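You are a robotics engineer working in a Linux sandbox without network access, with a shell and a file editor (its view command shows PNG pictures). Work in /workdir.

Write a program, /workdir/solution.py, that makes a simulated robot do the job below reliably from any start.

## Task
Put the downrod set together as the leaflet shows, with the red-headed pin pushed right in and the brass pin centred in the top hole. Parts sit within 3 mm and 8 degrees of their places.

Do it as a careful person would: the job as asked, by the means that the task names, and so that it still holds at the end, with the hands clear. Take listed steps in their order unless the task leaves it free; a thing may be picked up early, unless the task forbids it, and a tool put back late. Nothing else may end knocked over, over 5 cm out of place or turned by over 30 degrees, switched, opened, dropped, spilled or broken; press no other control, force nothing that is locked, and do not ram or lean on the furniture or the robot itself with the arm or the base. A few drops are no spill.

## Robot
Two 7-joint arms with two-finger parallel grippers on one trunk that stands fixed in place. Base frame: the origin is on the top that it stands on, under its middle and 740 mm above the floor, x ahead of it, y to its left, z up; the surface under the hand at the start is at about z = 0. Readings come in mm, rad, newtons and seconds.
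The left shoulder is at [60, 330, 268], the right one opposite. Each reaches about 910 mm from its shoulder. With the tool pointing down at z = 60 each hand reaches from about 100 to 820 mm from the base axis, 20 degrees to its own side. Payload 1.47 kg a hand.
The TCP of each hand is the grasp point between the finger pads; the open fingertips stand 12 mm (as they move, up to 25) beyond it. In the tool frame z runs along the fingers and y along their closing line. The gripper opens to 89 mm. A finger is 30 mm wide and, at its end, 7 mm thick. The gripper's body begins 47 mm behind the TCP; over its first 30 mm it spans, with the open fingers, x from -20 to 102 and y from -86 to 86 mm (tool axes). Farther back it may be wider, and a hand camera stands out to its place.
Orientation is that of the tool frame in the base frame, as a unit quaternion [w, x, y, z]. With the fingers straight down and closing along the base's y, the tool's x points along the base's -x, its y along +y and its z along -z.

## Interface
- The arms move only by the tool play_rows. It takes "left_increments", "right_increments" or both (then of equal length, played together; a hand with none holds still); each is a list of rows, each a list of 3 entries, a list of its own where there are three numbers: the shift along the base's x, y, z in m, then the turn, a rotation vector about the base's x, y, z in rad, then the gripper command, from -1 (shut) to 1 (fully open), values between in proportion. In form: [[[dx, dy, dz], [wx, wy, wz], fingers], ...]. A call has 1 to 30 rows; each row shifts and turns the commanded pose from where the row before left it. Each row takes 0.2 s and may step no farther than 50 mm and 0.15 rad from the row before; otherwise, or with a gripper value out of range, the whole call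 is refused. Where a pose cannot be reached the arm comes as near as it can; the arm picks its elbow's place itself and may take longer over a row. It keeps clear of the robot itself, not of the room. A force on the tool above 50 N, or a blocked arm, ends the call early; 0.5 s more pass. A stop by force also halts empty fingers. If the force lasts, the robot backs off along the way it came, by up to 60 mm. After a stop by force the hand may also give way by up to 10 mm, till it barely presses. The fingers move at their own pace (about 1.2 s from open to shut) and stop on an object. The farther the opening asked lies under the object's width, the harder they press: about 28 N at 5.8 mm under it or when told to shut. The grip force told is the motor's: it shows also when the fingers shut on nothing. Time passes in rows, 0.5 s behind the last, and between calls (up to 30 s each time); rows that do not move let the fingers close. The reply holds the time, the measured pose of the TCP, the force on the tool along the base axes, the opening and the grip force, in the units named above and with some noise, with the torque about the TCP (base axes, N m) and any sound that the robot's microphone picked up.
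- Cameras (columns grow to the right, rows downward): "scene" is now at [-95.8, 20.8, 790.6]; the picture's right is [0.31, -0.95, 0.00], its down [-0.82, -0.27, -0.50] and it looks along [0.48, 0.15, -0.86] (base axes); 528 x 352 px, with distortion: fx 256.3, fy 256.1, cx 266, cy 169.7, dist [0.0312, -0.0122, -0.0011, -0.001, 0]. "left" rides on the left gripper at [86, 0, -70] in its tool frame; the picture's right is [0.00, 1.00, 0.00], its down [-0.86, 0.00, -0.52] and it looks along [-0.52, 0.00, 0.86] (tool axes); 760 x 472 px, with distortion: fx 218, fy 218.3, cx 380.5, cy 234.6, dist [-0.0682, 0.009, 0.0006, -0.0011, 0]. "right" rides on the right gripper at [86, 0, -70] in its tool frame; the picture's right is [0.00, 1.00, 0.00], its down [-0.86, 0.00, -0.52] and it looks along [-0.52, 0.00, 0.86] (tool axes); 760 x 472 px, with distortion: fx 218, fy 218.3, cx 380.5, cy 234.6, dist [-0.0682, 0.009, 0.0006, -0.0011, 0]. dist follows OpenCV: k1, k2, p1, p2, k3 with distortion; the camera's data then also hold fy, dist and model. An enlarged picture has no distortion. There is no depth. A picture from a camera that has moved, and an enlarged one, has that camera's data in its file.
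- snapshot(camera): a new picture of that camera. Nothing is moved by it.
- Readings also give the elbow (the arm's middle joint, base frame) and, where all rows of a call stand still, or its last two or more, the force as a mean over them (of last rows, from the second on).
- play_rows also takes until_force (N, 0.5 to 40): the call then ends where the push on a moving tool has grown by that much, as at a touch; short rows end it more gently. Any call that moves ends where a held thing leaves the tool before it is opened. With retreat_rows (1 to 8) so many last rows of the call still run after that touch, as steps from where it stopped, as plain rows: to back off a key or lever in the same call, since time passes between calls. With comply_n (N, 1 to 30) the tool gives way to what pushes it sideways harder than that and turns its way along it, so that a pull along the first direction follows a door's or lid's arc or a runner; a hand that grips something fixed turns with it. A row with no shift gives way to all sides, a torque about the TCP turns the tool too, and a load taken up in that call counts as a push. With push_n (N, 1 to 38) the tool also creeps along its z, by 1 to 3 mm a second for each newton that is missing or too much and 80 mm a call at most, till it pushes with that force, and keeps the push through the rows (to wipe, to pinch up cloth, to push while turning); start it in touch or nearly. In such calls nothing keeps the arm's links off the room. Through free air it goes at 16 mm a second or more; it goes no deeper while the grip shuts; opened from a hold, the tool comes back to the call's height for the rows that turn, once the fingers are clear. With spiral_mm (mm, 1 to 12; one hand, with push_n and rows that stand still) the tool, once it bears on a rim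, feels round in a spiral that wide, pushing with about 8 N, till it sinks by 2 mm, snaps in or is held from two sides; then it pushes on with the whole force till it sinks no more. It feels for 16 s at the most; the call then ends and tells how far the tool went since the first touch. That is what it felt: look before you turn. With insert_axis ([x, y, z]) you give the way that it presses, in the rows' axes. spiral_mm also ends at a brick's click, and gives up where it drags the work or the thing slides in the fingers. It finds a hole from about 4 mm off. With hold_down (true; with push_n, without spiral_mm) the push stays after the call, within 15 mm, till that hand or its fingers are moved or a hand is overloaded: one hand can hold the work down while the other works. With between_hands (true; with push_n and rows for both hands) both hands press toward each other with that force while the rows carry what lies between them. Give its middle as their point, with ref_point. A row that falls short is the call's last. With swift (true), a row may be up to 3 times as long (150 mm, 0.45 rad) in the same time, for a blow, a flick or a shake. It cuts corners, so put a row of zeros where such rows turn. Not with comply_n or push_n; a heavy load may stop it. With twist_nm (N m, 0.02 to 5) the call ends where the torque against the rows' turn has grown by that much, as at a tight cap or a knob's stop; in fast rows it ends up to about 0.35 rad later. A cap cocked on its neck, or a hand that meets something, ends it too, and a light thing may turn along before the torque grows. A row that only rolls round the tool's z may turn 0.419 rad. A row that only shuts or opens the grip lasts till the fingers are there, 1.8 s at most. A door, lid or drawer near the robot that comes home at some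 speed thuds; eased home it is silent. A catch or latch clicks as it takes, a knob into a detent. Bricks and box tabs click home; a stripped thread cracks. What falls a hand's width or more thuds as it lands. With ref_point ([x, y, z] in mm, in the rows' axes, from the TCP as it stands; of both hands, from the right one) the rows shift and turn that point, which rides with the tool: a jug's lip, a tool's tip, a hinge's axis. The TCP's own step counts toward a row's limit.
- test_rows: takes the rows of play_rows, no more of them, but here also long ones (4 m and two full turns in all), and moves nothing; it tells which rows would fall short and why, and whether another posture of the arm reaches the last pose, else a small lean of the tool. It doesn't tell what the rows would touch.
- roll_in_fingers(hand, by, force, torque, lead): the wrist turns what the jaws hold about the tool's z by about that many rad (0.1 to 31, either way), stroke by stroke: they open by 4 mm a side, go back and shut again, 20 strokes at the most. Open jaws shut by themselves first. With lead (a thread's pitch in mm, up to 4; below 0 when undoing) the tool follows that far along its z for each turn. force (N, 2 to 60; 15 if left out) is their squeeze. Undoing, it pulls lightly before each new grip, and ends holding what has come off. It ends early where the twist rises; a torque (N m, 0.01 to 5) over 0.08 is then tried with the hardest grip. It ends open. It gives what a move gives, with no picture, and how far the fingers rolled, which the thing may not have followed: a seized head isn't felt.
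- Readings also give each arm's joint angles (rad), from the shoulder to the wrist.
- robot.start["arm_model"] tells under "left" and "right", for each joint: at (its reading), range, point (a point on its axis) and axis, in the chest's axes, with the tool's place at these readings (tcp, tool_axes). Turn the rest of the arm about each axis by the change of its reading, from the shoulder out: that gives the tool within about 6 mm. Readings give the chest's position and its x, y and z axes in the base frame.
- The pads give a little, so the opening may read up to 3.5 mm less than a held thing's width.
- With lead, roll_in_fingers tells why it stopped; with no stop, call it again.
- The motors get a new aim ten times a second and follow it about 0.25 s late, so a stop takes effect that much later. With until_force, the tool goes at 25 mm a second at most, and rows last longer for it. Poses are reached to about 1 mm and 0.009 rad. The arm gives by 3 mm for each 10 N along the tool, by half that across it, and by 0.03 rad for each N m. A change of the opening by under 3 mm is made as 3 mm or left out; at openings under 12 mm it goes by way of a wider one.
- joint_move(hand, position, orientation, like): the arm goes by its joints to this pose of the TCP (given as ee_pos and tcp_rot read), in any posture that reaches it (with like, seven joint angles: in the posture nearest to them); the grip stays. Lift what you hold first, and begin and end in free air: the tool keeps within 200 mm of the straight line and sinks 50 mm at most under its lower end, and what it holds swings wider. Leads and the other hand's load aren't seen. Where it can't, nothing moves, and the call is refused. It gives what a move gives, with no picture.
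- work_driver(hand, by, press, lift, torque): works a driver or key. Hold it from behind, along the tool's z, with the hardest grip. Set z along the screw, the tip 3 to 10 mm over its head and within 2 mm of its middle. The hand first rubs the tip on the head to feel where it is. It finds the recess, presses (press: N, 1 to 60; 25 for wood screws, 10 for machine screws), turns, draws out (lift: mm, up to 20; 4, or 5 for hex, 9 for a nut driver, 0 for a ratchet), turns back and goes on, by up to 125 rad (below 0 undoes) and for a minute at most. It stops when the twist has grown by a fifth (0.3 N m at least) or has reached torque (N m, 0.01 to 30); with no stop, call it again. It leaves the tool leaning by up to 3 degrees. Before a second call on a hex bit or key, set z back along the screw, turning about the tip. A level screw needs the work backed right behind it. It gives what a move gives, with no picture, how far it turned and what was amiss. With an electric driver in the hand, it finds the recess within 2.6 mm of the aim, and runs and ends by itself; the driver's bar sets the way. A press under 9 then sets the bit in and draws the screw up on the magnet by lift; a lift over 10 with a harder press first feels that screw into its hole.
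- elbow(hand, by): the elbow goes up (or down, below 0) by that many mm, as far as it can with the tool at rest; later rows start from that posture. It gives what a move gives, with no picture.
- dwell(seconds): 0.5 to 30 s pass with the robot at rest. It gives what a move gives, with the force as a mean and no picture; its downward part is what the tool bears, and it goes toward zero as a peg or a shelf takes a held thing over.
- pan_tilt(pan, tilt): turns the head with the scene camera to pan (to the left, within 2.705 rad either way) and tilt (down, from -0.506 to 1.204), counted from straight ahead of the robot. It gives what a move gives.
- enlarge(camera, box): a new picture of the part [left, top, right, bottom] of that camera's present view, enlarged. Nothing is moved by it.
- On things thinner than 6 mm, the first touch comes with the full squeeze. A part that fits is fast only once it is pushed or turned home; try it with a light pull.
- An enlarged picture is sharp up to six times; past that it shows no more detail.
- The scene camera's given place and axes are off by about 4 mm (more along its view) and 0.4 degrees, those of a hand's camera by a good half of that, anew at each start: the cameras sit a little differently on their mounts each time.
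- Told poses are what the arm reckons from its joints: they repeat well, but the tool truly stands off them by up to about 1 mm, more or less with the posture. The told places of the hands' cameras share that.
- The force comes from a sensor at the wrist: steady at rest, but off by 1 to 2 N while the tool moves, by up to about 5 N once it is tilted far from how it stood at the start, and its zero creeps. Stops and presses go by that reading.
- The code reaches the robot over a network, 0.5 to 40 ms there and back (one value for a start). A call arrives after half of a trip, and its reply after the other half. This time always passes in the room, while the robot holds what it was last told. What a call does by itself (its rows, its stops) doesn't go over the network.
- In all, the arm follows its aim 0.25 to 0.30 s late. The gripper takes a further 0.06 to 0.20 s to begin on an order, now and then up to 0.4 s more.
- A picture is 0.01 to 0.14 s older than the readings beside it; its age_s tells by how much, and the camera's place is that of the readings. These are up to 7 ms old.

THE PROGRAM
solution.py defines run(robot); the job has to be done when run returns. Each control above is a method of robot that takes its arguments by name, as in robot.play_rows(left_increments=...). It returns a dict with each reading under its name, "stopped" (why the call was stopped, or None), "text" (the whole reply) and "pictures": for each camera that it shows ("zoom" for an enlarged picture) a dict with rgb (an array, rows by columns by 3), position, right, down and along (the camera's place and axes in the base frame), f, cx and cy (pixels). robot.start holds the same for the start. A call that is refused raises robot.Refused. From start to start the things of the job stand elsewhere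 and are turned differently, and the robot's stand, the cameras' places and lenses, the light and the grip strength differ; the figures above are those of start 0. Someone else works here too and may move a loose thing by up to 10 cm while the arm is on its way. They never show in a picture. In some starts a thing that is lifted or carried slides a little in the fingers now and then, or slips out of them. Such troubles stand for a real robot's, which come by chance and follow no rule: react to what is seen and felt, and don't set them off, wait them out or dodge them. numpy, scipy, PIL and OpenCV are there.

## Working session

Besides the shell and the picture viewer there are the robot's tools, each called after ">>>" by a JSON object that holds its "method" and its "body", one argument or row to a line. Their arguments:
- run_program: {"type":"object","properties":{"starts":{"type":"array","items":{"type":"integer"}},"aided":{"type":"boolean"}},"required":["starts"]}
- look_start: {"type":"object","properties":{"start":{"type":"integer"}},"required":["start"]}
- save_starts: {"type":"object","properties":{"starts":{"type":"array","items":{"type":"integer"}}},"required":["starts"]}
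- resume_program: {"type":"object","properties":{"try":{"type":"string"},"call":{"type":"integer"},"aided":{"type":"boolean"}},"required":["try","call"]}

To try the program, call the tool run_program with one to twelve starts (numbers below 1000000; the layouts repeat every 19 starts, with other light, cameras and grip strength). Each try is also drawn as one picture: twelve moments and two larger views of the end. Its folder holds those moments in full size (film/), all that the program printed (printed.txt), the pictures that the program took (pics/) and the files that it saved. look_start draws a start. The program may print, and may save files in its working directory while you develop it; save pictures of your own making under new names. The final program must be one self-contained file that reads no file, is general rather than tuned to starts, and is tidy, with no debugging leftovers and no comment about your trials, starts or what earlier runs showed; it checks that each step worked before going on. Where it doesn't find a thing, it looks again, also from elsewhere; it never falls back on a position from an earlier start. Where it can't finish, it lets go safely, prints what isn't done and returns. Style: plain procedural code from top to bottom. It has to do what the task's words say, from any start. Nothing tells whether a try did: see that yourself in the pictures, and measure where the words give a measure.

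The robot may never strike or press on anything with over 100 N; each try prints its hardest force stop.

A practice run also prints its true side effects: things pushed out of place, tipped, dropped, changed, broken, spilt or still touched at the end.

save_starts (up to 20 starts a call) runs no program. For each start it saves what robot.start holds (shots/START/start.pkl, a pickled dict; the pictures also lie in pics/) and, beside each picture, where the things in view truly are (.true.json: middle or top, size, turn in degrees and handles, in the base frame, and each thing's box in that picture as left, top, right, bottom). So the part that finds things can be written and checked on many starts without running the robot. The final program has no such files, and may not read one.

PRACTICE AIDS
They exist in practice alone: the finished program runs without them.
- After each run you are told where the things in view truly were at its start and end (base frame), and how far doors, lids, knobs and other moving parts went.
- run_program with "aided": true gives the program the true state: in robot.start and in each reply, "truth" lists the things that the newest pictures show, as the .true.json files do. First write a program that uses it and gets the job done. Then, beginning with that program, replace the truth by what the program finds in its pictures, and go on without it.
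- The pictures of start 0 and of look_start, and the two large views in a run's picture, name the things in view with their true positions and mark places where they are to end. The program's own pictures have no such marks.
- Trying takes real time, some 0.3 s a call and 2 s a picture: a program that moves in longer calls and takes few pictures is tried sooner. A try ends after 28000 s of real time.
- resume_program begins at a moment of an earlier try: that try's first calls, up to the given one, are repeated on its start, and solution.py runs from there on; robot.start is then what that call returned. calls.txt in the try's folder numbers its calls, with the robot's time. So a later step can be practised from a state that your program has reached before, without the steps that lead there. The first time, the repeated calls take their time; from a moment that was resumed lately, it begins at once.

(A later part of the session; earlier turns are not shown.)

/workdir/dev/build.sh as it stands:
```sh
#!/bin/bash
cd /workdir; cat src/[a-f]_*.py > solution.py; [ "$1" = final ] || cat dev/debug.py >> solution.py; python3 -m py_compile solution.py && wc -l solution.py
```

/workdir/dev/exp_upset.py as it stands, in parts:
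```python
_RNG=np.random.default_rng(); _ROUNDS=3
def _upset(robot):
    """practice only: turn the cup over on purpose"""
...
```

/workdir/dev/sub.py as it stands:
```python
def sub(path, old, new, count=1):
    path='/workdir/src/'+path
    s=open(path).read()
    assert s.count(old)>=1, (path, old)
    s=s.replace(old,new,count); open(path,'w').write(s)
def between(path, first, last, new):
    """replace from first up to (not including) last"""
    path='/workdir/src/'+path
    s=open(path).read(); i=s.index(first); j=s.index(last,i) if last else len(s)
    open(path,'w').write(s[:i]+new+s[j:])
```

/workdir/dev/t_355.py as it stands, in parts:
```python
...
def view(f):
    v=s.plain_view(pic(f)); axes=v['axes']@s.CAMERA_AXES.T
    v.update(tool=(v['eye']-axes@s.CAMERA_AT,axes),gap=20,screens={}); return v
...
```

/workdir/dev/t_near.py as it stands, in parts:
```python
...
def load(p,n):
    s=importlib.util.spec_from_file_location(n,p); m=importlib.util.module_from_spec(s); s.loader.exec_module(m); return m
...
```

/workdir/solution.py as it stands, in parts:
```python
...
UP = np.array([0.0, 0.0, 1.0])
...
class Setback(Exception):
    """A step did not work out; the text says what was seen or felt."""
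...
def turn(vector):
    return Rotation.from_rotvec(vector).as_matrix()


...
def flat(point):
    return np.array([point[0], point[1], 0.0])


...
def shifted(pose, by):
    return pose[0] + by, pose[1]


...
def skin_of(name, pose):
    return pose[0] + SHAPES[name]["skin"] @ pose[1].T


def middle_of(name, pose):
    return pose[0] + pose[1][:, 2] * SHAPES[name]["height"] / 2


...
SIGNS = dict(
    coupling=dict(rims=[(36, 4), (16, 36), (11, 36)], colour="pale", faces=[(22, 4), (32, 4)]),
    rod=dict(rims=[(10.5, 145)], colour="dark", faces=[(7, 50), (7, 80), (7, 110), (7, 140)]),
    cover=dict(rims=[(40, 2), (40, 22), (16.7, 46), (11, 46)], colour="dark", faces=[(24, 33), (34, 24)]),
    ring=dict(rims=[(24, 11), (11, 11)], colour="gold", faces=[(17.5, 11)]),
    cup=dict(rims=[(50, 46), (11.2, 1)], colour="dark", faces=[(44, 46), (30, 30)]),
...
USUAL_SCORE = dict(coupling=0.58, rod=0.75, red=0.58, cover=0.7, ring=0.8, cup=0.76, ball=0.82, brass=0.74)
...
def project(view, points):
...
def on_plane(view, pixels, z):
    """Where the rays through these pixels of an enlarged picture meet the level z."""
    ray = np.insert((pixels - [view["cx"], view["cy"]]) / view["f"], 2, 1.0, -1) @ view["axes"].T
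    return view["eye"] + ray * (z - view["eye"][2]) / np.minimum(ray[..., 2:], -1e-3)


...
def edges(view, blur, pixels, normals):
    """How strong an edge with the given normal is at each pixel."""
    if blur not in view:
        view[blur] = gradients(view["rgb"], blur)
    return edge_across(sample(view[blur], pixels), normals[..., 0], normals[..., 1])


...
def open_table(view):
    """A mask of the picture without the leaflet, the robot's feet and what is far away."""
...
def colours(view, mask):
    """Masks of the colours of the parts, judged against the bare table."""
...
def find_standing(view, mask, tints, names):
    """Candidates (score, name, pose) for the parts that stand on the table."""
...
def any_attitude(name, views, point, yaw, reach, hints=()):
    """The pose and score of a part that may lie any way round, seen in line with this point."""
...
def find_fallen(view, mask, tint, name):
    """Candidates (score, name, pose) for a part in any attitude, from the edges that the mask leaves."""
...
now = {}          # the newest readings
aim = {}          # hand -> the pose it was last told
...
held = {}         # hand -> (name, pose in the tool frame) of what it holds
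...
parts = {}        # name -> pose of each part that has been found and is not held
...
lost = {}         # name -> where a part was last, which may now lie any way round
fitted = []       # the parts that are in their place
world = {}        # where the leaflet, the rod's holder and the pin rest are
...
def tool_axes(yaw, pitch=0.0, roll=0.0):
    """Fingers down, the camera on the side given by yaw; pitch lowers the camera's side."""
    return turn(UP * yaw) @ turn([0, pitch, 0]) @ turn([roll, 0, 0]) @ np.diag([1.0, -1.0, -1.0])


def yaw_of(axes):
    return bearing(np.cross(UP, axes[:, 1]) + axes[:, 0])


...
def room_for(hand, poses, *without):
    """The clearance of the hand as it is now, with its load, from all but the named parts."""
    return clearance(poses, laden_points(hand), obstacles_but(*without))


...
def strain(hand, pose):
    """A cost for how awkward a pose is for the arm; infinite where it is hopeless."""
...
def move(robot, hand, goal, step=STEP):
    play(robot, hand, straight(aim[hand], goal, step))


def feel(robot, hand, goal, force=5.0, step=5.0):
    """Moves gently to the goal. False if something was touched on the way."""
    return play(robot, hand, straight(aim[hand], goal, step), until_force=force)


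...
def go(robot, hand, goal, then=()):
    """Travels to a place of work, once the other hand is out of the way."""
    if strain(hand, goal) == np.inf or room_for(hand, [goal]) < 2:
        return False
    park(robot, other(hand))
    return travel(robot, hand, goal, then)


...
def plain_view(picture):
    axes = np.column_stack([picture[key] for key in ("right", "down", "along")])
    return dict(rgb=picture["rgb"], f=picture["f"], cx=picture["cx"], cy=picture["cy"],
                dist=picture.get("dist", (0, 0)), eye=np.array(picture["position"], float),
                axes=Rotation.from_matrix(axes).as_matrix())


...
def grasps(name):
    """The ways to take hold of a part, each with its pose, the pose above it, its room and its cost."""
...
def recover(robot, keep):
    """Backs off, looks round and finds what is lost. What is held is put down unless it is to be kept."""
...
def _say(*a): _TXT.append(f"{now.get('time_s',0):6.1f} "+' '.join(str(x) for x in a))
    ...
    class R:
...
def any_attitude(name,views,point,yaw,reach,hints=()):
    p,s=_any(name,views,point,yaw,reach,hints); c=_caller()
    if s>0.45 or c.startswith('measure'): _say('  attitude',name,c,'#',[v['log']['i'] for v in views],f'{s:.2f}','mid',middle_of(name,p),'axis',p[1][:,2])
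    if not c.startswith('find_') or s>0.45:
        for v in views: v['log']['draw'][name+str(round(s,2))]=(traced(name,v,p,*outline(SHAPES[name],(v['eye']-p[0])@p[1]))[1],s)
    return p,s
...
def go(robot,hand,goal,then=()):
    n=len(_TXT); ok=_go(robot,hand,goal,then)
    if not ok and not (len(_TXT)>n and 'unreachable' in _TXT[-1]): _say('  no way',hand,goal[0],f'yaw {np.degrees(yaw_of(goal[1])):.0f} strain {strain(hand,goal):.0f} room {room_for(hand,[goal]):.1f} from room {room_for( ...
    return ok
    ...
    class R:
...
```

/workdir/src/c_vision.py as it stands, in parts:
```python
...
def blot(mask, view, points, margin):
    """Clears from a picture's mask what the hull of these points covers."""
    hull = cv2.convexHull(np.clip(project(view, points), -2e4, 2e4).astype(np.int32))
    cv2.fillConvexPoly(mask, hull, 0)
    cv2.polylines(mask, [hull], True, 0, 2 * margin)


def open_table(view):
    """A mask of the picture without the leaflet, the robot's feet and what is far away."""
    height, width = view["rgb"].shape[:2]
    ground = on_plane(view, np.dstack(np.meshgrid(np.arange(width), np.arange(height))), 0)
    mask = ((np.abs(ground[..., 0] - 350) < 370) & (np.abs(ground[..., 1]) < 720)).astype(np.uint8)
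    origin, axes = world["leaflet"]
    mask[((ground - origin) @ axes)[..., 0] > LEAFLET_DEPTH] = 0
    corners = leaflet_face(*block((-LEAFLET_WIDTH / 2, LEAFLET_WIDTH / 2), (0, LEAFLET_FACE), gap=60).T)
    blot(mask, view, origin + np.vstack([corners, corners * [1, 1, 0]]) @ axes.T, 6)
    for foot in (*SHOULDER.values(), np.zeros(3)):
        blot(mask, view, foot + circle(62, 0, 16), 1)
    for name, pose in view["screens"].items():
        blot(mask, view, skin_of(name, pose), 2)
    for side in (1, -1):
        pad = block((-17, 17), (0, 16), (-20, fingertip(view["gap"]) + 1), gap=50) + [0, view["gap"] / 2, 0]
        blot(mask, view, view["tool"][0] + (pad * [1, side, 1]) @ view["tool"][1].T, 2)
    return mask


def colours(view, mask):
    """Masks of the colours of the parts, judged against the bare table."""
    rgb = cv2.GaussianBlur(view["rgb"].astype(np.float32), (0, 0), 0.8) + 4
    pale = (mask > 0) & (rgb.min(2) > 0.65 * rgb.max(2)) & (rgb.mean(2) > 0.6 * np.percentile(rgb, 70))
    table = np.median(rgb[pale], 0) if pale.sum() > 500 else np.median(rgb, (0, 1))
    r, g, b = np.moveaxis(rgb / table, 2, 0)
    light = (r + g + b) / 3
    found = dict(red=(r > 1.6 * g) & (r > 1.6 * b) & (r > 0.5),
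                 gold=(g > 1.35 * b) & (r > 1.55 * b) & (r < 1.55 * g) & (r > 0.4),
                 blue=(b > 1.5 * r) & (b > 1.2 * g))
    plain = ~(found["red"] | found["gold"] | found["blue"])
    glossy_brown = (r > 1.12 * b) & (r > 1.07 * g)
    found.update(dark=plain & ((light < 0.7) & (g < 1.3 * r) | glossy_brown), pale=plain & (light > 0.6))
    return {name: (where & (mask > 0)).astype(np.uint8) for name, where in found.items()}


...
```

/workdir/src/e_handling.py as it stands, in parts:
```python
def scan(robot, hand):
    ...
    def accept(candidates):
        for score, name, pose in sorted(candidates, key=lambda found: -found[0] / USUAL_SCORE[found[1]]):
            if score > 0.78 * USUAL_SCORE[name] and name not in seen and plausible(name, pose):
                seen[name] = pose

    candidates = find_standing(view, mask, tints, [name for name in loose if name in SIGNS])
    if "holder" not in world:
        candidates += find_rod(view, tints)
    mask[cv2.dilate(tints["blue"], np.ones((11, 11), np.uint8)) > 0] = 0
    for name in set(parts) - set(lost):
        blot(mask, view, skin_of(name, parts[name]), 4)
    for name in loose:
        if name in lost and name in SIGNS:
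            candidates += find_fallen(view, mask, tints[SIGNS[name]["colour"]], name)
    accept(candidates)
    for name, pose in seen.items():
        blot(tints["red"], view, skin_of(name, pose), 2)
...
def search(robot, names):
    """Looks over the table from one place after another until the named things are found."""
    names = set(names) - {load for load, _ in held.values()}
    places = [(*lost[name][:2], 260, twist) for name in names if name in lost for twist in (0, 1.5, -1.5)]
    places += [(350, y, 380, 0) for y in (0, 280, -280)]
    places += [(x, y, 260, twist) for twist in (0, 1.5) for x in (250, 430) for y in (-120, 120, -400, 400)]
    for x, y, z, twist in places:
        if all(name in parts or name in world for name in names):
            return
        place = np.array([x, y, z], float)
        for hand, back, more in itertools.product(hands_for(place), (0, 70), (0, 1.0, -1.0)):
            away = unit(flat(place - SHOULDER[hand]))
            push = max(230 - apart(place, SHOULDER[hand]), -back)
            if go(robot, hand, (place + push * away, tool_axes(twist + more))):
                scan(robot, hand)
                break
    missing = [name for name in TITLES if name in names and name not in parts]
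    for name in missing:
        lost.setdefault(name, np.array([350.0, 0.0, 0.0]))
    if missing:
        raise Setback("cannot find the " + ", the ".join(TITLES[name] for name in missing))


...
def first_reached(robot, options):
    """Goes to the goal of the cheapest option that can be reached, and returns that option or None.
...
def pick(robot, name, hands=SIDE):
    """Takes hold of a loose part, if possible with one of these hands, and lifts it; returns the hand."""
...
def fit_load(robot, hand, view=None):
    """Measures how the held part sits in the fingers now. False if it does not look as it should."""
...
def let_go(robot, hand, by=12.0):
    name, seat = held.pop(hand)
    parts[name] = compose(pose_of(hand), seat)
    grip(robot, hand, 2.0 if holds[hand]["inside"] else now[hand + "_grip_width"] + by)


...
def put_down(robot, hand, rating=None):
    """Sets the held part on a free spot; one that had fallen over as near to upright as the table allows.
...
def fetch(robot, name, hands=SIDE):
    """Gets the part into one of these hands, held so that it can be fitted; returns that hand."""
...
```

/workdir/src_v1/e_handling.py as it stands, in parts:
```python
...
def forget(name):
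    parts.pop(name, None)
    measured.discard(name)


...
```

```bash
cd /workdir && dev/build.sh final && cat > dev/t_378.py <<'E'
import sys; sys.argv=[sys.argv[0],'solution.py']+sys.argv[1:]
sys.path.insert(0,'dev')
from t_355 import *
import pickle
np.set_printoptions(precision=2,suppress=True,linewidth=200)
st=pickle.load(open(sorted(glob.glob('runs/073_start378/state_*.pkl'))[0],'rb'))
s.world.update(st['world']); s.parts.update(st['parts']); s.fitted.extend(st['fitted']); del s.parts['cup']
d='runs/072_start378/pics/'
for n in (290,295,299,302,362,371,384,447,503,515,587,599):
    v=view(d+f'{n}_zoom.png'); v['screens']={k:s.parts[k] for k in s.fitted}
    m=s.open_table(v); t=s.colours(v,m)
    print(n,[(round(c,2),s.middle_of('cup',p).round().tolist(),p[1][:,2].round(2).tolist()) for c,_,p in s.find_fallen(v,m,t['dark'],'cup')+s.find_standing(v,m,t,['cup']) if c>0.3])
v=view(d+'384_zoom.png'); print(v['rgb'].shape)
p,sc=s.any_attitude('cup',[v],s.on_plane(v,np.array([237*2.,141*2]),23),0,20); print(s.middle_of('cup',p),p[1][:,2],sc)
print(s.on_plane(v,np.array([[100*2.,235*2],[378*2,101*2]]),0))
s.parts['cup']=p
for g in sorted(s.grasps('cup'),key=lambda g:g['cost']+min(s.strain(h,g['pose']) for h in s.SIDE))[:20]:
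    print(g['pose'][0],g['pose'][1][:,2],round(np.degrees(s.yaw_of(g['pose'][1]))),round(g['cost']),round(g['room']),[round(min(s.strain(h,g['pose']),999)) for h in s.SIDE])
E
python3 dev/t_378.py
```

```text
2135 solution.py
290 []
295 []
299 []
302 []
362 [(np.float64(0.61), [44.0, -155.0, 36.0], [-0.73, -0.37, 0.57])]
371 [(np.float64(0.39), [2.0, -176.0, 26.0], [-0.03, -0.04, -1.0])]
384 [(np.float64(0.31), [-1.0, -176.0, 25.0], [-0.04, -0.01, -1.0])]
447 [(np.float64(0.63), [44.0, -154.0, 36.0], [-0.74, -0.36, 0.57])]
503 [(np.float64(0.3), [0.0, -176.0, 25.0], [-0.05, -0.02, -1.0])]
515 [(np.float64(0.3), [-1.0, -176.0, 25.0], [-0.05, -0.01, -1.0])]
587 [(np.float64(0.37), [1.0, -176.0, 25.0], [-0.03, -0.04, -1.0])]
599 [(np.float64(0.31), [-1.0, -176.0, 25.0], [-0.05, -0.01, -1.0])]
(473, 760, 3)
[  -0.91 -175.81   25.07] [-0.04 -0.01 -1.  ] 0.8022885386158575
[[ -48.47  180.06    0.  ]
 [ -47.93 -397.84    0.  ]]
[  -6.14 -173.51   69.3 ] [ 0.65 -0.19 -0.73] 165 11 30 [26, 17]
[  -6.39 -175.4    69.33] [ 0.68 -0.01 -0.74] -180 11 30 [26, 17]
[  -5.41 -171.76   69.25] [ 0.58 -0.36 -0.73] 151 11 30 [26, 17]
[  -6.14 -177.28   69.33] [ 0.65  0.18 -0.74] -165 11 30 [27, 17]
[  -4.26 -170.25   69.19] [ 0.47 -0.51 -0.72] 136 11 24 [30, 17]
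[  -6.14 -177.28   69.33] [ 0.65  0.18 -0.74] 15 11 30 [27, 18]
[  -6.39 -175.4    69.33] [ 0.68 -0.01 -0.74] 0 11 30 [26, 18]
[  -6.14 -173.51   69.3 ] [ 0.65 -0.19 -0.73] -15 11 30 [26, 20]
[   6.04 -170.25   68.77] [-0.53 -0.51 -0.68] 46 13 30 [35, 19]
[   7.19 -171.76   68.74] [-0.64 -0.36 -0.68] 30 13 30 [32, 20]
[  -5.41 -171.76   69.25] [ 0.58 -0.36 -0.73] -29 11 30 [27, 22]
[   7.19 -171.76   68.74] [-0.64 -0.36 -0.68] -150 13 30 [29, 20]
[  -5.41 -179.04   69.32] [ 0.58  0.35 -0.73] 30 11 30 [31, 22]
[  -5.41 -179.04   69.32] [ 0.58  0.35 -0.73] -150 11 30 [28, 23]
[   6.04 -170.25   68.77] [-0.53 -0.51 -0.68] -134 13 30 [30, 21]
[   7.92 -173.52   68.72] [-0.71 -0.19 -0.68] -165 13 30 [29, 21]
[   7.92 -173.52   68.72] [-0.71 -0.19 -0.68] 15 13 30 [29, 21]
[  -4.25 -180.55   69.29] [ 0.47  0.49 -0.73] -136 11 30 [29, 32]
[  -4.26 -170.25   69.19] [ 0.47 -0.51 -0.72] -44 11 24 [29, 999]
[   8.17 -175.4    68.73] [-0.74 -0.01 -0.68] 180 13 30 [29, 30]
```

```bash
cd /workdir && ls shots | wc -l && cat > dev/t_edge.py <<'E'
import sys; sys.argv=[sys.argv[0],'solution.py']+sys.argv[1:]
sys.path.insert(0,'dev')
from t_355 import *
import pickle
out=[]
for k in range(19):
    st=pickle.load(open(f'shots/{k}/start.pkl','rb')); v=s.plain_view(st['pictures']['scene'])
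    X,Y=np.meshgrid(np.arange(700,-200,-4.),np.arange(750,-750,-5.),indexing='ij')
    px=s.project(v,np.dstack([X,Y,0*X])).astype(np.float32)
    im=cv2.remap(v['rgb'],px[...,0],px[...,1],cv2.INTER_LINEAR).copy()
    for x,c in ((-20,(255,0,0)),(-48,(255,255,0))): im[int((700-x)/4),::3]=c
    out.append(im)
out.append(out[0]*0)
Image.fromarray(np.vstack([np.hstack(out[i:i+5]) for i in range(0,20,5)])).save('pics/edges.png')
E
python3 dev/t_edge.py; grep -n "MAP_CORNER\|MAP_CELL" src/*.py | head
```

```text
19
src/c_vision.py:193:MAP_CORNER, MAP_CELL = np.array([-20.0, -720.0]), 1.5
src/c_vision.py:270:    offsets = np.round(circle(radius * grow / MAP_CELL, 0, 32)).astype(int)
src/c_vision.py:272:    under = (view["eye"][1::-1] - MAP_CORNER[::-1]) / MAP_CELL
src/c_vision.py:279:    cells = MAP_CORNER + MAP_CELL * np.moveaxis(np.indices((500, 960)), 0, -1)
```

View /workdir/pics/edges.png

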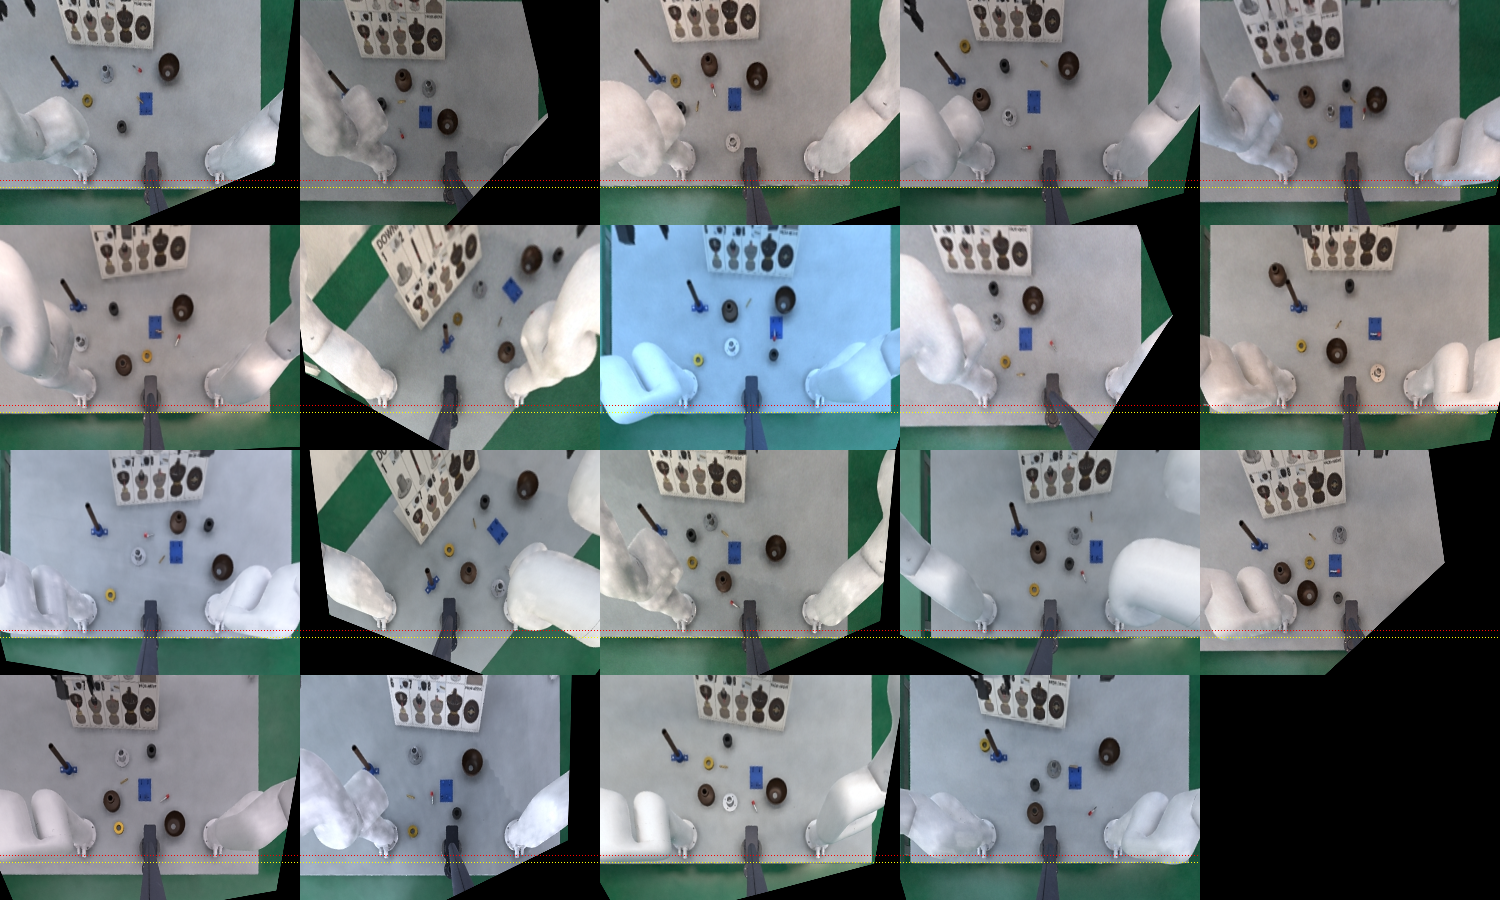

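```bash
cd /workdir && PYTHONPATH=dev:$PYTHONPATH python3 - <<'E'
from sub import *
sub('c_vision.py','mask = ((np.abs(ground[..., 0] - 350) < 370)','mask = ((np.abs(ground[..., 0] - 305) < 415)')
sub('c_vision.py','''                 blue=(b > 1.5 * r) & (b > 1.2 * g))
''','''                 blue=(b > 1.5 * r) & (b > 1.2 * g), green=(g > 1.5 * r) & (g > 1.1 * b))
''')
sub('e_handling.py','mask[cv2.dilate(tints["blue"], np.ones((11, 11), np.uint8)) > 0] = 0','mask[cv2.dilate(tints["blue"] | tints["green"], np.ones((11, 11), np.uint8)) > 0] = 0')
E
dev/build.sh final; cat > dev/t_378b.py <<'E'
import sys; sys.argv=[sys.argv[0],sys.argv[1]]
sys.path.insert(0,'dev')
from t_355 import *
import pickle
from multiprocessing import Pool
np.set_printoptions(precision=2,suppress=True,linewidth=200)
st=pickle.load(open(sorted(glob.glob('runs/073_start378/state_*.pkl'))[0],'rb'))
s.world.update(st['world']); s.parts.update(st['parts']); s.fitted.extend(st['fitted']); del s.parts['cup']
d='runs/072_start378/pics/'
def one(n):
    v=view(d+f'{n}_zoom.png'); v['screens']={k:s.parts[k] for k in s.fitted}
    m=s.open_table(v); t=s.colours(v,m)
    m[cv2.dilate(t["blue"]|t.get("green",0), np.ones((11, 11), np.uint8)) > 0] = 0
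    for k in s.parts: s.blot(m,v,s.skin_of(k,s.parts[k]),4)
    r={k:[(round(float(c)/s.USUAL_SCORE[k],2),s.middle_of(k,p).round().tolist(),round(float(p[1][2,2]),2)) for c,_,p in s.find_fallen(v,m,t[s.SIGNS[k]['colour']],k) if c>0.55*s.USUAL_SCORE[k]] for k in ('cup','ball','cover','coupling','rod')}
    return n,{k:x for k,x in r.items() if x},cv2.resize((v['rgb']*(0.35+0.65*m[...,None])).astype(np.uint8),(380,236))
with Pool(4) as P: R=P.map(one,(290,295,299,302,306,319,324,362,371,384,447,503))
for n,r,_ in R: print(n,r)
Image.fromarray(np.vstack([np.hstack([x[2] for x in R[i:i+4]]) for i in (0,4,8)])).save('pics/t378.png')
E
python3 dev/t_378b.py dev/final_070.py; python3 dev/t_378b.py solution.py
```

```text
2135 solution.py
290 {}
295 {}
299 {}
302 {}
306 {}
319 {}
324 {}
362 {'cup': [(0.81, [44.0, -155.0, 36.0], 0.57)]}
371 {}
384 {'cover': [(0.64, [29.0, -163.0, 39.0], -0.2)]}
447 {'cup': [(0.82, [44.0, -154.0, 36.0], 0.57)]}
503 {'cover': [(0.74, [29.0, -158.0, 38.0], -0.28)]}
290 {}
295 {}
299 {}
302 {}
306 {}
319 {}
324 {}
362 {'cup': [(0.75, [7.0, -174.0, 28.0], -0.99)], 'cover': [(0.74, [48.0, -162.0, 36.0], -0.49), (0.7, [19.0, -177.0, 45.0], 0.64)]}
371 {'cup': [(1.02, [2.0, -176.0, 26.0], -1.0)], 'cover': [(0.66, [9.0, -178.0, 46.0], 0.6)]}
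384 {'cup': [(1.02, [-1.0, -176.0, 25.0], -1.0), (0.62, [15.0, 35.0, 54.0], -0.6)], 'ball': [(0.56, [-17.0, -177.0, 27.0], -0.56)], 'cover': [(0.65, [-1.0, -158.0, 45.0], 0.28)]}
447 {'cup': [(0.7, [7.0, -174.0, 28.0], -0.99)], 'cover': [(0.71, [35.0, -178.0, 45.0], 0.32), (0.64, [31.0, -178.0, 46.0], 0.43)]}
503 {'cup': [(0.98, [0.0, -176.0, 25.0], -1.0)], 'cover': [(0.65, [30.0, -158.0, 38.0], -0.28), (0.62, [12.0, -186.0, 46.0], 0.4)]}
```

View /workdir/pics/t378.png

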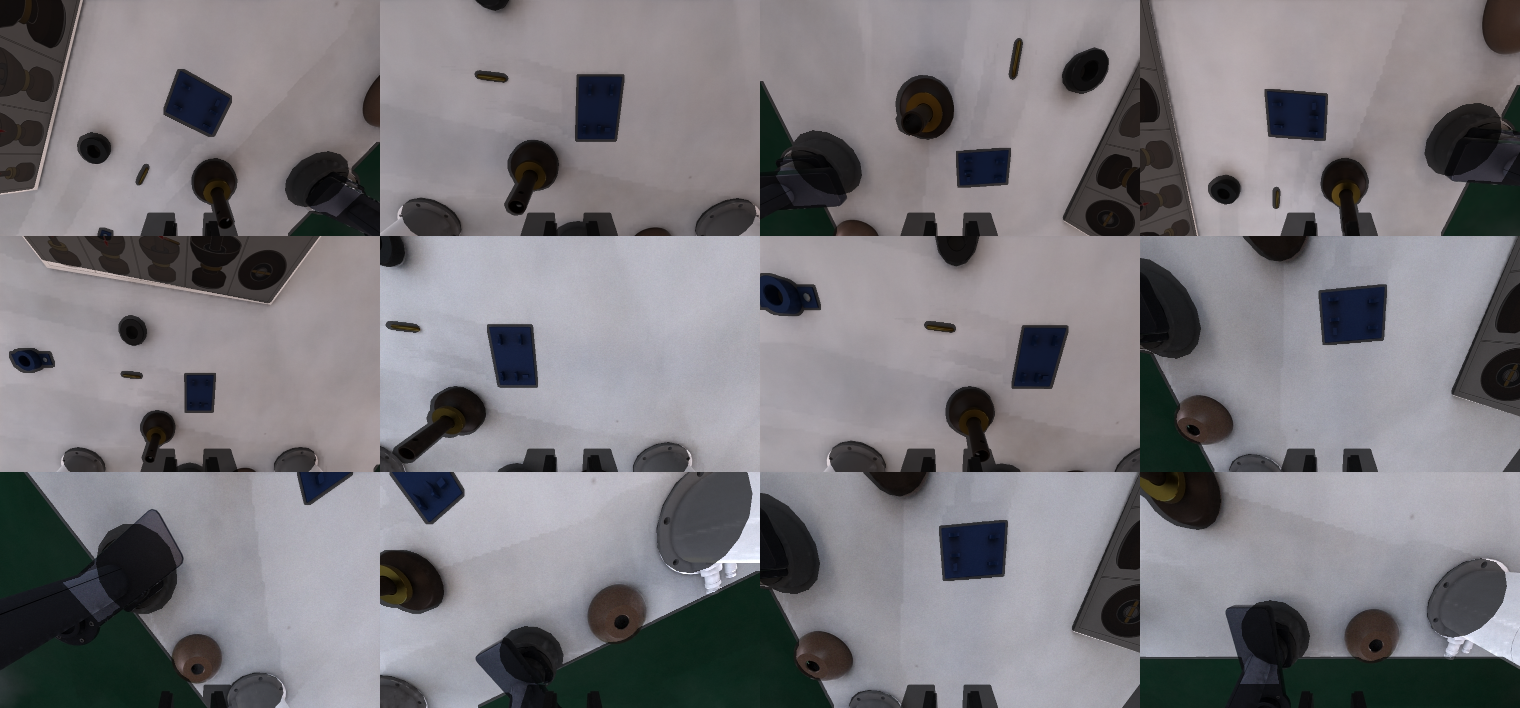

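```bash
cd /workdir && PYTHONPATH=dev:$PYTHONPATH python3 - <<'E'
from sub import *
sub('e_handling.py','''for y in (-120, 120, -400, 400)]
''','''for y in (-120, 120, -400, 400)]
    places += [(100, y, 260, twist) for twist in (0, 1.0) for y in (-110, 110)]
''')
E
sed -n '1,/^_step3=/p' dev/exp_upset.py | sed '$d' > dev/exp_rear.py; cat >> dev/exp_rear.py <<'E'
def _stow(robot,name):
    """practice only: stand a part in the strip behind, as it is"""
    hand=pick(robot,name); seat=held[hand][1]; options=[]; fit_load(robot,hand); seat=held[hand][1]
    for _ in range(600):
        spot=np.array([_RNG.uniform(0,45),_RNG.choice([-1,1])*_RNG.uniform(125,205),0]); axes=turn(UP*_RNG.uniform(0,6.28))@aim[hand][1]
        goal=(flat(spot-axes@middle_of(name,seat))+(0.5-(skin_of(name,seat)@axes[2]).min())*UP,axes)
        if strain(hand,goal)<np.inf and room_for(hand,[goal])>12 and axes[0,2]<0.3: options.append(dict(cost=strain(hand,goal)*0.3+30*_RNG.uniform(),hand=hand,goal=shifted(goal,70*UP),then=[goal]))
    o=first_reached(robot,options)
    if o is None: raise Setback('staging: no place behind')
    feel(robot,hand,o['then'][0],force=3); let_go(robot,hand,12); move(robot,hand,shifted(aim[hand],70*UP),8)
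    where=middle_of(name,parts[name]).round(),round(parts[name][1][2,2],1)
    go(robot,hand,(np.array([250,0,280.]),tool_axes(0)))
    forget(name); lost[name]=np.array([240.,0,150]); return where
_take3=take; _notes=[]
def take(robot,hand,name,grasp):
    _notes.append(f"{name} {hand} {'IN' if grasp['gap']==0 else 'out'}@{middle_of(name,parts[name]).round()}z{parts[name][1][2,2]:.2f}")
    _take3(robot,hand,name,grasp)
_step3=do_step
def do_step(robot,name):
    if name=='coupling': return _step3(robot,name)
    if name!='rod': return
    for part,upset in (('cup',True),('cup',True),('ball',False)):
        try:
            for h in list(held): put_down(robot,h)
            _say('== STAGE')
            if upset: _upset(robot)
            where=_stow(robot,part)
        except Setback as e:
            print('staging setback',e)
            try: recover(robot,False)
            except Setback as e: print('staging',e)
            continue
        _notes.clear(); t=now['time_s']; ok=False; _say('== FETCH IT')
        for k in range(4):
            try:
                recover(robot,keep=k%3!=2)
                hand=fetch(robot,part); ok=True; break
            except Setback as e: _notes.append(f'[{e}]'); _say('!! SETBACK',e)
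        print(where,' '.join(_notes),ok,f"{now['time_s']-t:.0f}s")
        if not ok: return
E
dev/build.sh && cat dev/exp_rear.py >> solution.py && python3 -m py_compile solution.py
```

```text
2222 solution.py
```

>>> {"method": "run_program", "body": {
  "starts": [0,7,10,15,16,17]
}}

```text
start 0: the program ran to its end; ended at 401 s after 146 calls; force stops 1, the hardest at 56 N; side effects: dr canopy is still touched; picture: runs/076_start0/film.png
truly, at the start (base frame, mm): motor coupling middle [408.0, 221.0, 18.0], turned -171.0 degrees; short downrod middle [370.0, 405.0, 73.0], turned -60.0 degrees; red-headed pin middle [428.0, 70.0, 5.0], turned -121.0 degrees; coupling cover middle [204.0, 430.0, 23.0], turned 135.0 degrees; trim ring middle [300.0, 315.0, 6.0], turned 62.0 degrees; ceiling cup middle [410.0, -83.0, 23.0], turned -43.0 degrees; hanger ball middle [190.0, 142.0, 15.0], turned -90.0 degrees; brass pin middle [302.0, 55.0, 6.0], turned -131.0 degrees; downrod leaflet middle [613.0, 196.0, 133.0], turned -93.0 degrees
truly, at the end (base frame, mm): motor coupling middle [220.0, -121.0, 18.0], turned 102.0 degrees; short downrod middle [370.0, 405.0, 73.0], turned -60.0 degrees; red-headed pin middle [428.0, 70.0, 5.0], turned -121.0 degrees; coupling cover middle [204.0, 430.0, 23.0], turned 135.0 degrees; trim ring middle [300.0, 315.0, 6.0], turned 62.0 degrees; ceiling cup middle [-29.0, -222.0, 40.0], turned -134.0 degrees; hanger ball middle [190.0, 142.0, 15.0], turned -90.0 degrees; brass pin middle [302.0, 55.0, 6.0], turned -131.0 degrees
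staging setback stopped in row 3 (right hand): the force on the tool passed its limit at 56 N (the readings are from after the stop); the commanded pose is now the measured one
staging there is no place to put the ceiling cup
staging setback there is no place to put the ceiling cup
staging there is no place to put the ceiling cup
staging setback there is no place to put the ceiling cup
staging there is no place to put the ceiling cup
there is no place to put the ceiling cup
the right arm fell short of its pose
the right arm fell short of its pose
The downrod set is together.

start 7: the program ran to its end; ended at 597 s after 364 calls; force stops 0; side effects: none; picture: runs/076_start7/film.png
truly, at the start (base frame, mm): motor coupling middle [212.0, 96.0, 18.0], turned -106.0 degrees; short downrod middle [370.0, 255.0, 73.0], turned -60.0 degrees; red-headed pin middle [260.0, -115.0, 8.0], turned 177.0 degrees; coupling cover middle [351.0, 104.0, 23.0], turned -83.0 degrees; trim ring middle [161.0, 262.0, 6.0], turned 128.0 degrees; ceiling cup middle [377.0, -161.0, 23.0], turned -60.0 degrees; hanger ball middle [174.0, -109.0, 15.0], turned 143.0 degrees; brass pin middle [389.0, 13.0, 3.0], turned -37.0 degrees; downrod leaflet middle [596.0, -3.0, 133.0], turned -94.0 degrees
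truly, at the end (base frame, mm): motor coupling middle [190.0, 80.0, 18.0], turned -89.0 degrees; short downrod middle [370.0, 255.0, 73.0], turned -60.0 degrees; red-headed pin middle [260.0, -115.0, 8.0], turned 177.0 degrees; coupling cover middle [351.0, 104.0, 23.0], turned -83.0 degrees; trim ring middle [161.0, 262.0, 6.0], turned 128.0 degrees; ceiling cup middle [319.0, -22.0, 23.0], turned 127.0 degrees; hanger ball middle [160.0, -119.0, 15.0], turned -11.0 degrees; brass pin middle [389.0, 13.0, 3.0], turned -37.0 degrees
(array([ 28., 126.,  24.]), np.float64(1.0)) cup right out@[ 27. 127.  23.]z1.00 True 34s
(array([  39., -183.,   25.]), np.float64(-1.0)) cup right IN@[  42. -182.   30.]z-0.99 [the ceiling cup did not come up with the fingers] cup left IN@[  40. -182.   25.]z-1.00 cup left out@[297. -68.  23.]z1.00 True 147s
(array([ 43., 128.,  16.]), np.float64(1.0)) ball left out@[ 43. 128.  15.]z1.00 True 29s
The downrod set is together.

start 10: the program ran to its end; ended at 1787 s after 859 calls; force stops 0; side effects: dr canopy on the floor; picture: runs/076_start10/film.png
truly, at the start (base frame, mm): motor coupling middle [272.0, 62.0, 18.0], turned -144.0 degrees; short downrod middle [370.0, 255.0, 73.0], turned -60.0 degrees; red-headed pin middle [355.0, 8.0, 5.0], turned 95.0 degrees; coupling cover middle [401.0, -132.0, 23.0], turned 48.0 degrees; trim ring middle [118.0, 198.0, 6.0], turned 38.0 degrees; ceiling cup middle [213.0, -337.0, 23.0], turned -82.0 degrees; hanger ball middle [384.0, -278.0, 15.0], turned 34.0 degrees; brass pin middle [261.0, -54.0, 3.0], turned -43.0 degrees; downrod leaflet middle [581.0, -36.0, 133.0], turned -86.0 degrees
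truly, at the end (base frame, mm): motor coupling middle [249.0, 142.0, 18.0], turned -120.0 degrees; short downrod middle [370.0, 255.0, 73.0], turned -60.0 degrees; red-headed pin middle [355.0, 8.0, 5.0], turned 95.0 degrees; coupling cover middle [401.0, -132.0, 23.0], turned 48.0 degrees; trim ring middle [117.0, 200.0, 6.0], turned 36.0 degrees; ceiling cup middle [-500.0, -176.0, -717.0], turned 75.0 degrees; hanger ball middle [135.0, 81.0, 15.0], turned 35.0 degrees; brass pin middle [261.0, -54.0, 3.0], turned -43.0 degrees
coupling: the coupling was not where it was expected
staging setback cannot find the ceiling cup
staging cannot find the ceiling cup
staging setback cannot find the ceiling cup
staging cannot find the ceiling cup
staging setback the hanger ball slipped out of the fingers
staging cannot find the ceiling cup
The downrod set is together.

start 15: the program ran to its end; ended at 796 s after 483 calls; force stops 0; side effects: none; picture: runs/076_start15/film.png
truly, at the start (base frame, mm): motor coupling middle [367.0, 138.0, 18.0], turned -14.0 degrees; short downrod middle [320.0, 405.0, 73.0], turned -60.0 degrees; red-headed pin middle [203.0, -74.0, 5.0], turned -59.0 degrees; coupling cover middle [190.0, 186.0, 23.0], turned -55.0 degrees; trim ring middle [86.0, 153.0, 6.0], turned -11.0 degrees; ceiling cup middle [93.0, -118.0, 23.0], turned 94.0 degrees; hanger ball middle [383.0, -8.0, 15.0], turned 18.0 degrees; brass pin middle [274.0, 128.0, 3.0], turned -62.0 degrees; downrod leaflet middle [579.0, 168.0, 133.0], turned -92.0 degrees
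truly, at the end (base frame, mm): motor coupling middle [308.0, -142.0, 18.0], turned -60.0 degrees; short downrod middle [320.0, 405.0, 73.0], turned -60.0 degrees; red-headed pin middle [203.0, -74.0, 5.0], turned -59.0 degrees; coupling cover middle [190.0, 186.0, 23.0], turned -55.0 degrees; trim ring middle [86.0, 153.0, 6.0], turned -11.0 degrees; ceiling cup middle [360.0, 140.0, 23.0], turned -148.0 degrees; hanger ball middle [370.0, 0.0, 15.0], turned 70.0 degrees; brass pin middle [274.0, 128.0, 3.0], turned -62.0 degrees
(array([   6., -138.,   24.]), np.float64(1.0)) cup left out@[   5. -138.   23.]z1.00 True 76s
(array([  37., -162.,   24.]), np.float64(1.0)) cup left out@[  37. -163.   23.]z1.00 True 173s
(array([  42., -151.,   15.]), np.float64(1.0)) ball left out@[  42. -151.   15.]z1.00 True 33s
The downrod set is together.

start 16: the program ran to its end; ended at 2036 s after 1167 calls; force stops 0; side effects: none; picture: runs/076_start16/film.png
truly, at the start (base frame, mm): motor coupling middle [382.0, 180.0, 18.0], turned 32.0 degrees; short downrod middle [320.0, 405.0, 73.0], turned -60.0 degrees; red-headed pin middle [208.0, 95.0, 5.0], turned 8.0 degrees; coupling cover middle [170.0, 389.0, 23.0], turned 109.0 degrees; trim ring middle [76.0, 192.0, 6.0], turned 88.0 degrees; ceiling cup middle [332.0, -98.0, 23.0], turned -153.0 degrees; hanger ball middle [142.0, -26.0, 15.0], turned -99.0 degrees; brass pin middle [216.0, 203.0, 3.0], turned 76.0 degrees; downrod leaflet middle [585.0, 65.0, 133.0], turned -94.0 degrees
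truly, at the end (base frame, mm): motor coupling middle [350.0, 140.0, 18.0], turned 75.0 degrees; short downrod middle [320.0, 405.0, 73.0], turned -60.0 degrees; red-headed pin middle [208.0, 95.0, 5.0], turned 8.0 degrees; coupling cover middle [170.0, 389.0, 23.0], turned 109.0 degrees; trim ring middle [62.0, 191.0, 6.0], turned 86.0 degrees; ceiling cup middle [342.0, 134.0, 23.0], turned -149.0 degrees; hanger ball middle [8.0, -145.0, 15.0], turned -148.0 degrees; brass pin middle [216.0, 203.0, 3.0], turned 76.0 degrees
(array([  20., -160.,   30.]), np.float64(0.9)) cup left out@[  23. -162.   23.]z1.00 True 225s
staging setback cannot find the ceiling cup
staging cannot find the ceiling cup
(array([   7., -146.,   16.]), np.float64(1.0)) [cannot find the ceiling cup] [cannot find the ceiling cup] [cannot find the ceiling cup] [cannot find the ceiling cup] False 1064s
The downrod set is together.

start 17: the program ran to its end; ended at 574 s after 252 calls; force stops 0; side effects: none; picture: runs/076_start17/film.png
truly, at the start (base frame, mm): motor coupling middle [191.0, 104.0, 18.0], turned 108.0 degrees; short downrod middle [370.0, 355.0, 73.0], turned -60.0 degrees; red-headed pin middle [172.0, -18.0, 5.0], turned 27.0 degrees; coupling cover middle [217.0, 219.0, 23.0], turned 30.0 degrees; trim ring middle [345.0, 209.0, 6.0], turned -10.0 degrees; ceiling cup middle [219.0, -118.0, 23.0], turned 66.0 degrees; hanger ball middle [424.0, 114.0, 15.0], turned -2.0 degrees; brass pin middle [333.0, 136.0, 3.0], turned -95.0 degrees; downrod leaflet middle [593.0, 36.0, 133.0], turned -98.0 degrees
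truly, at the end (base frame, mm): motor coupling middle [212.0, 79.0, 18.0], turned 165.0 degrees; short downrod middle [370.0, 355.0, 73.0], turned -60.0 degrees; red-headed pin middle [172.0, -18.0, 5.0], turned 27.0 degrees; coupling cover middle [217.0, 219.0, 23.0], turned 30.0 degrees; trim ring middle [345.0, 209.0, 6.0], turned -10.0 degrees; ceiling cup middle [17.0, -160.0, 23.0], turned -38.0 degrees; hanger ball middle [424.0, 114.0, 15.0], turned -2.0 degrees; brass pin middle [333.0, 136.0, 3.0], turned -95.0 degrees
(array([  17., -161.,   24.]), np.float64(1.0)) cup right out@[  17. -161.   23.]z1.00 True 181s
staging setback there is no place to put the ceiling cup
staging there is no place to put the ceiling cup
staging setback there is no place to put the ceiling cup
staging there is no place to put the ceiling cup
there is no place to put the ceiling cup
The downrod set is together.
```

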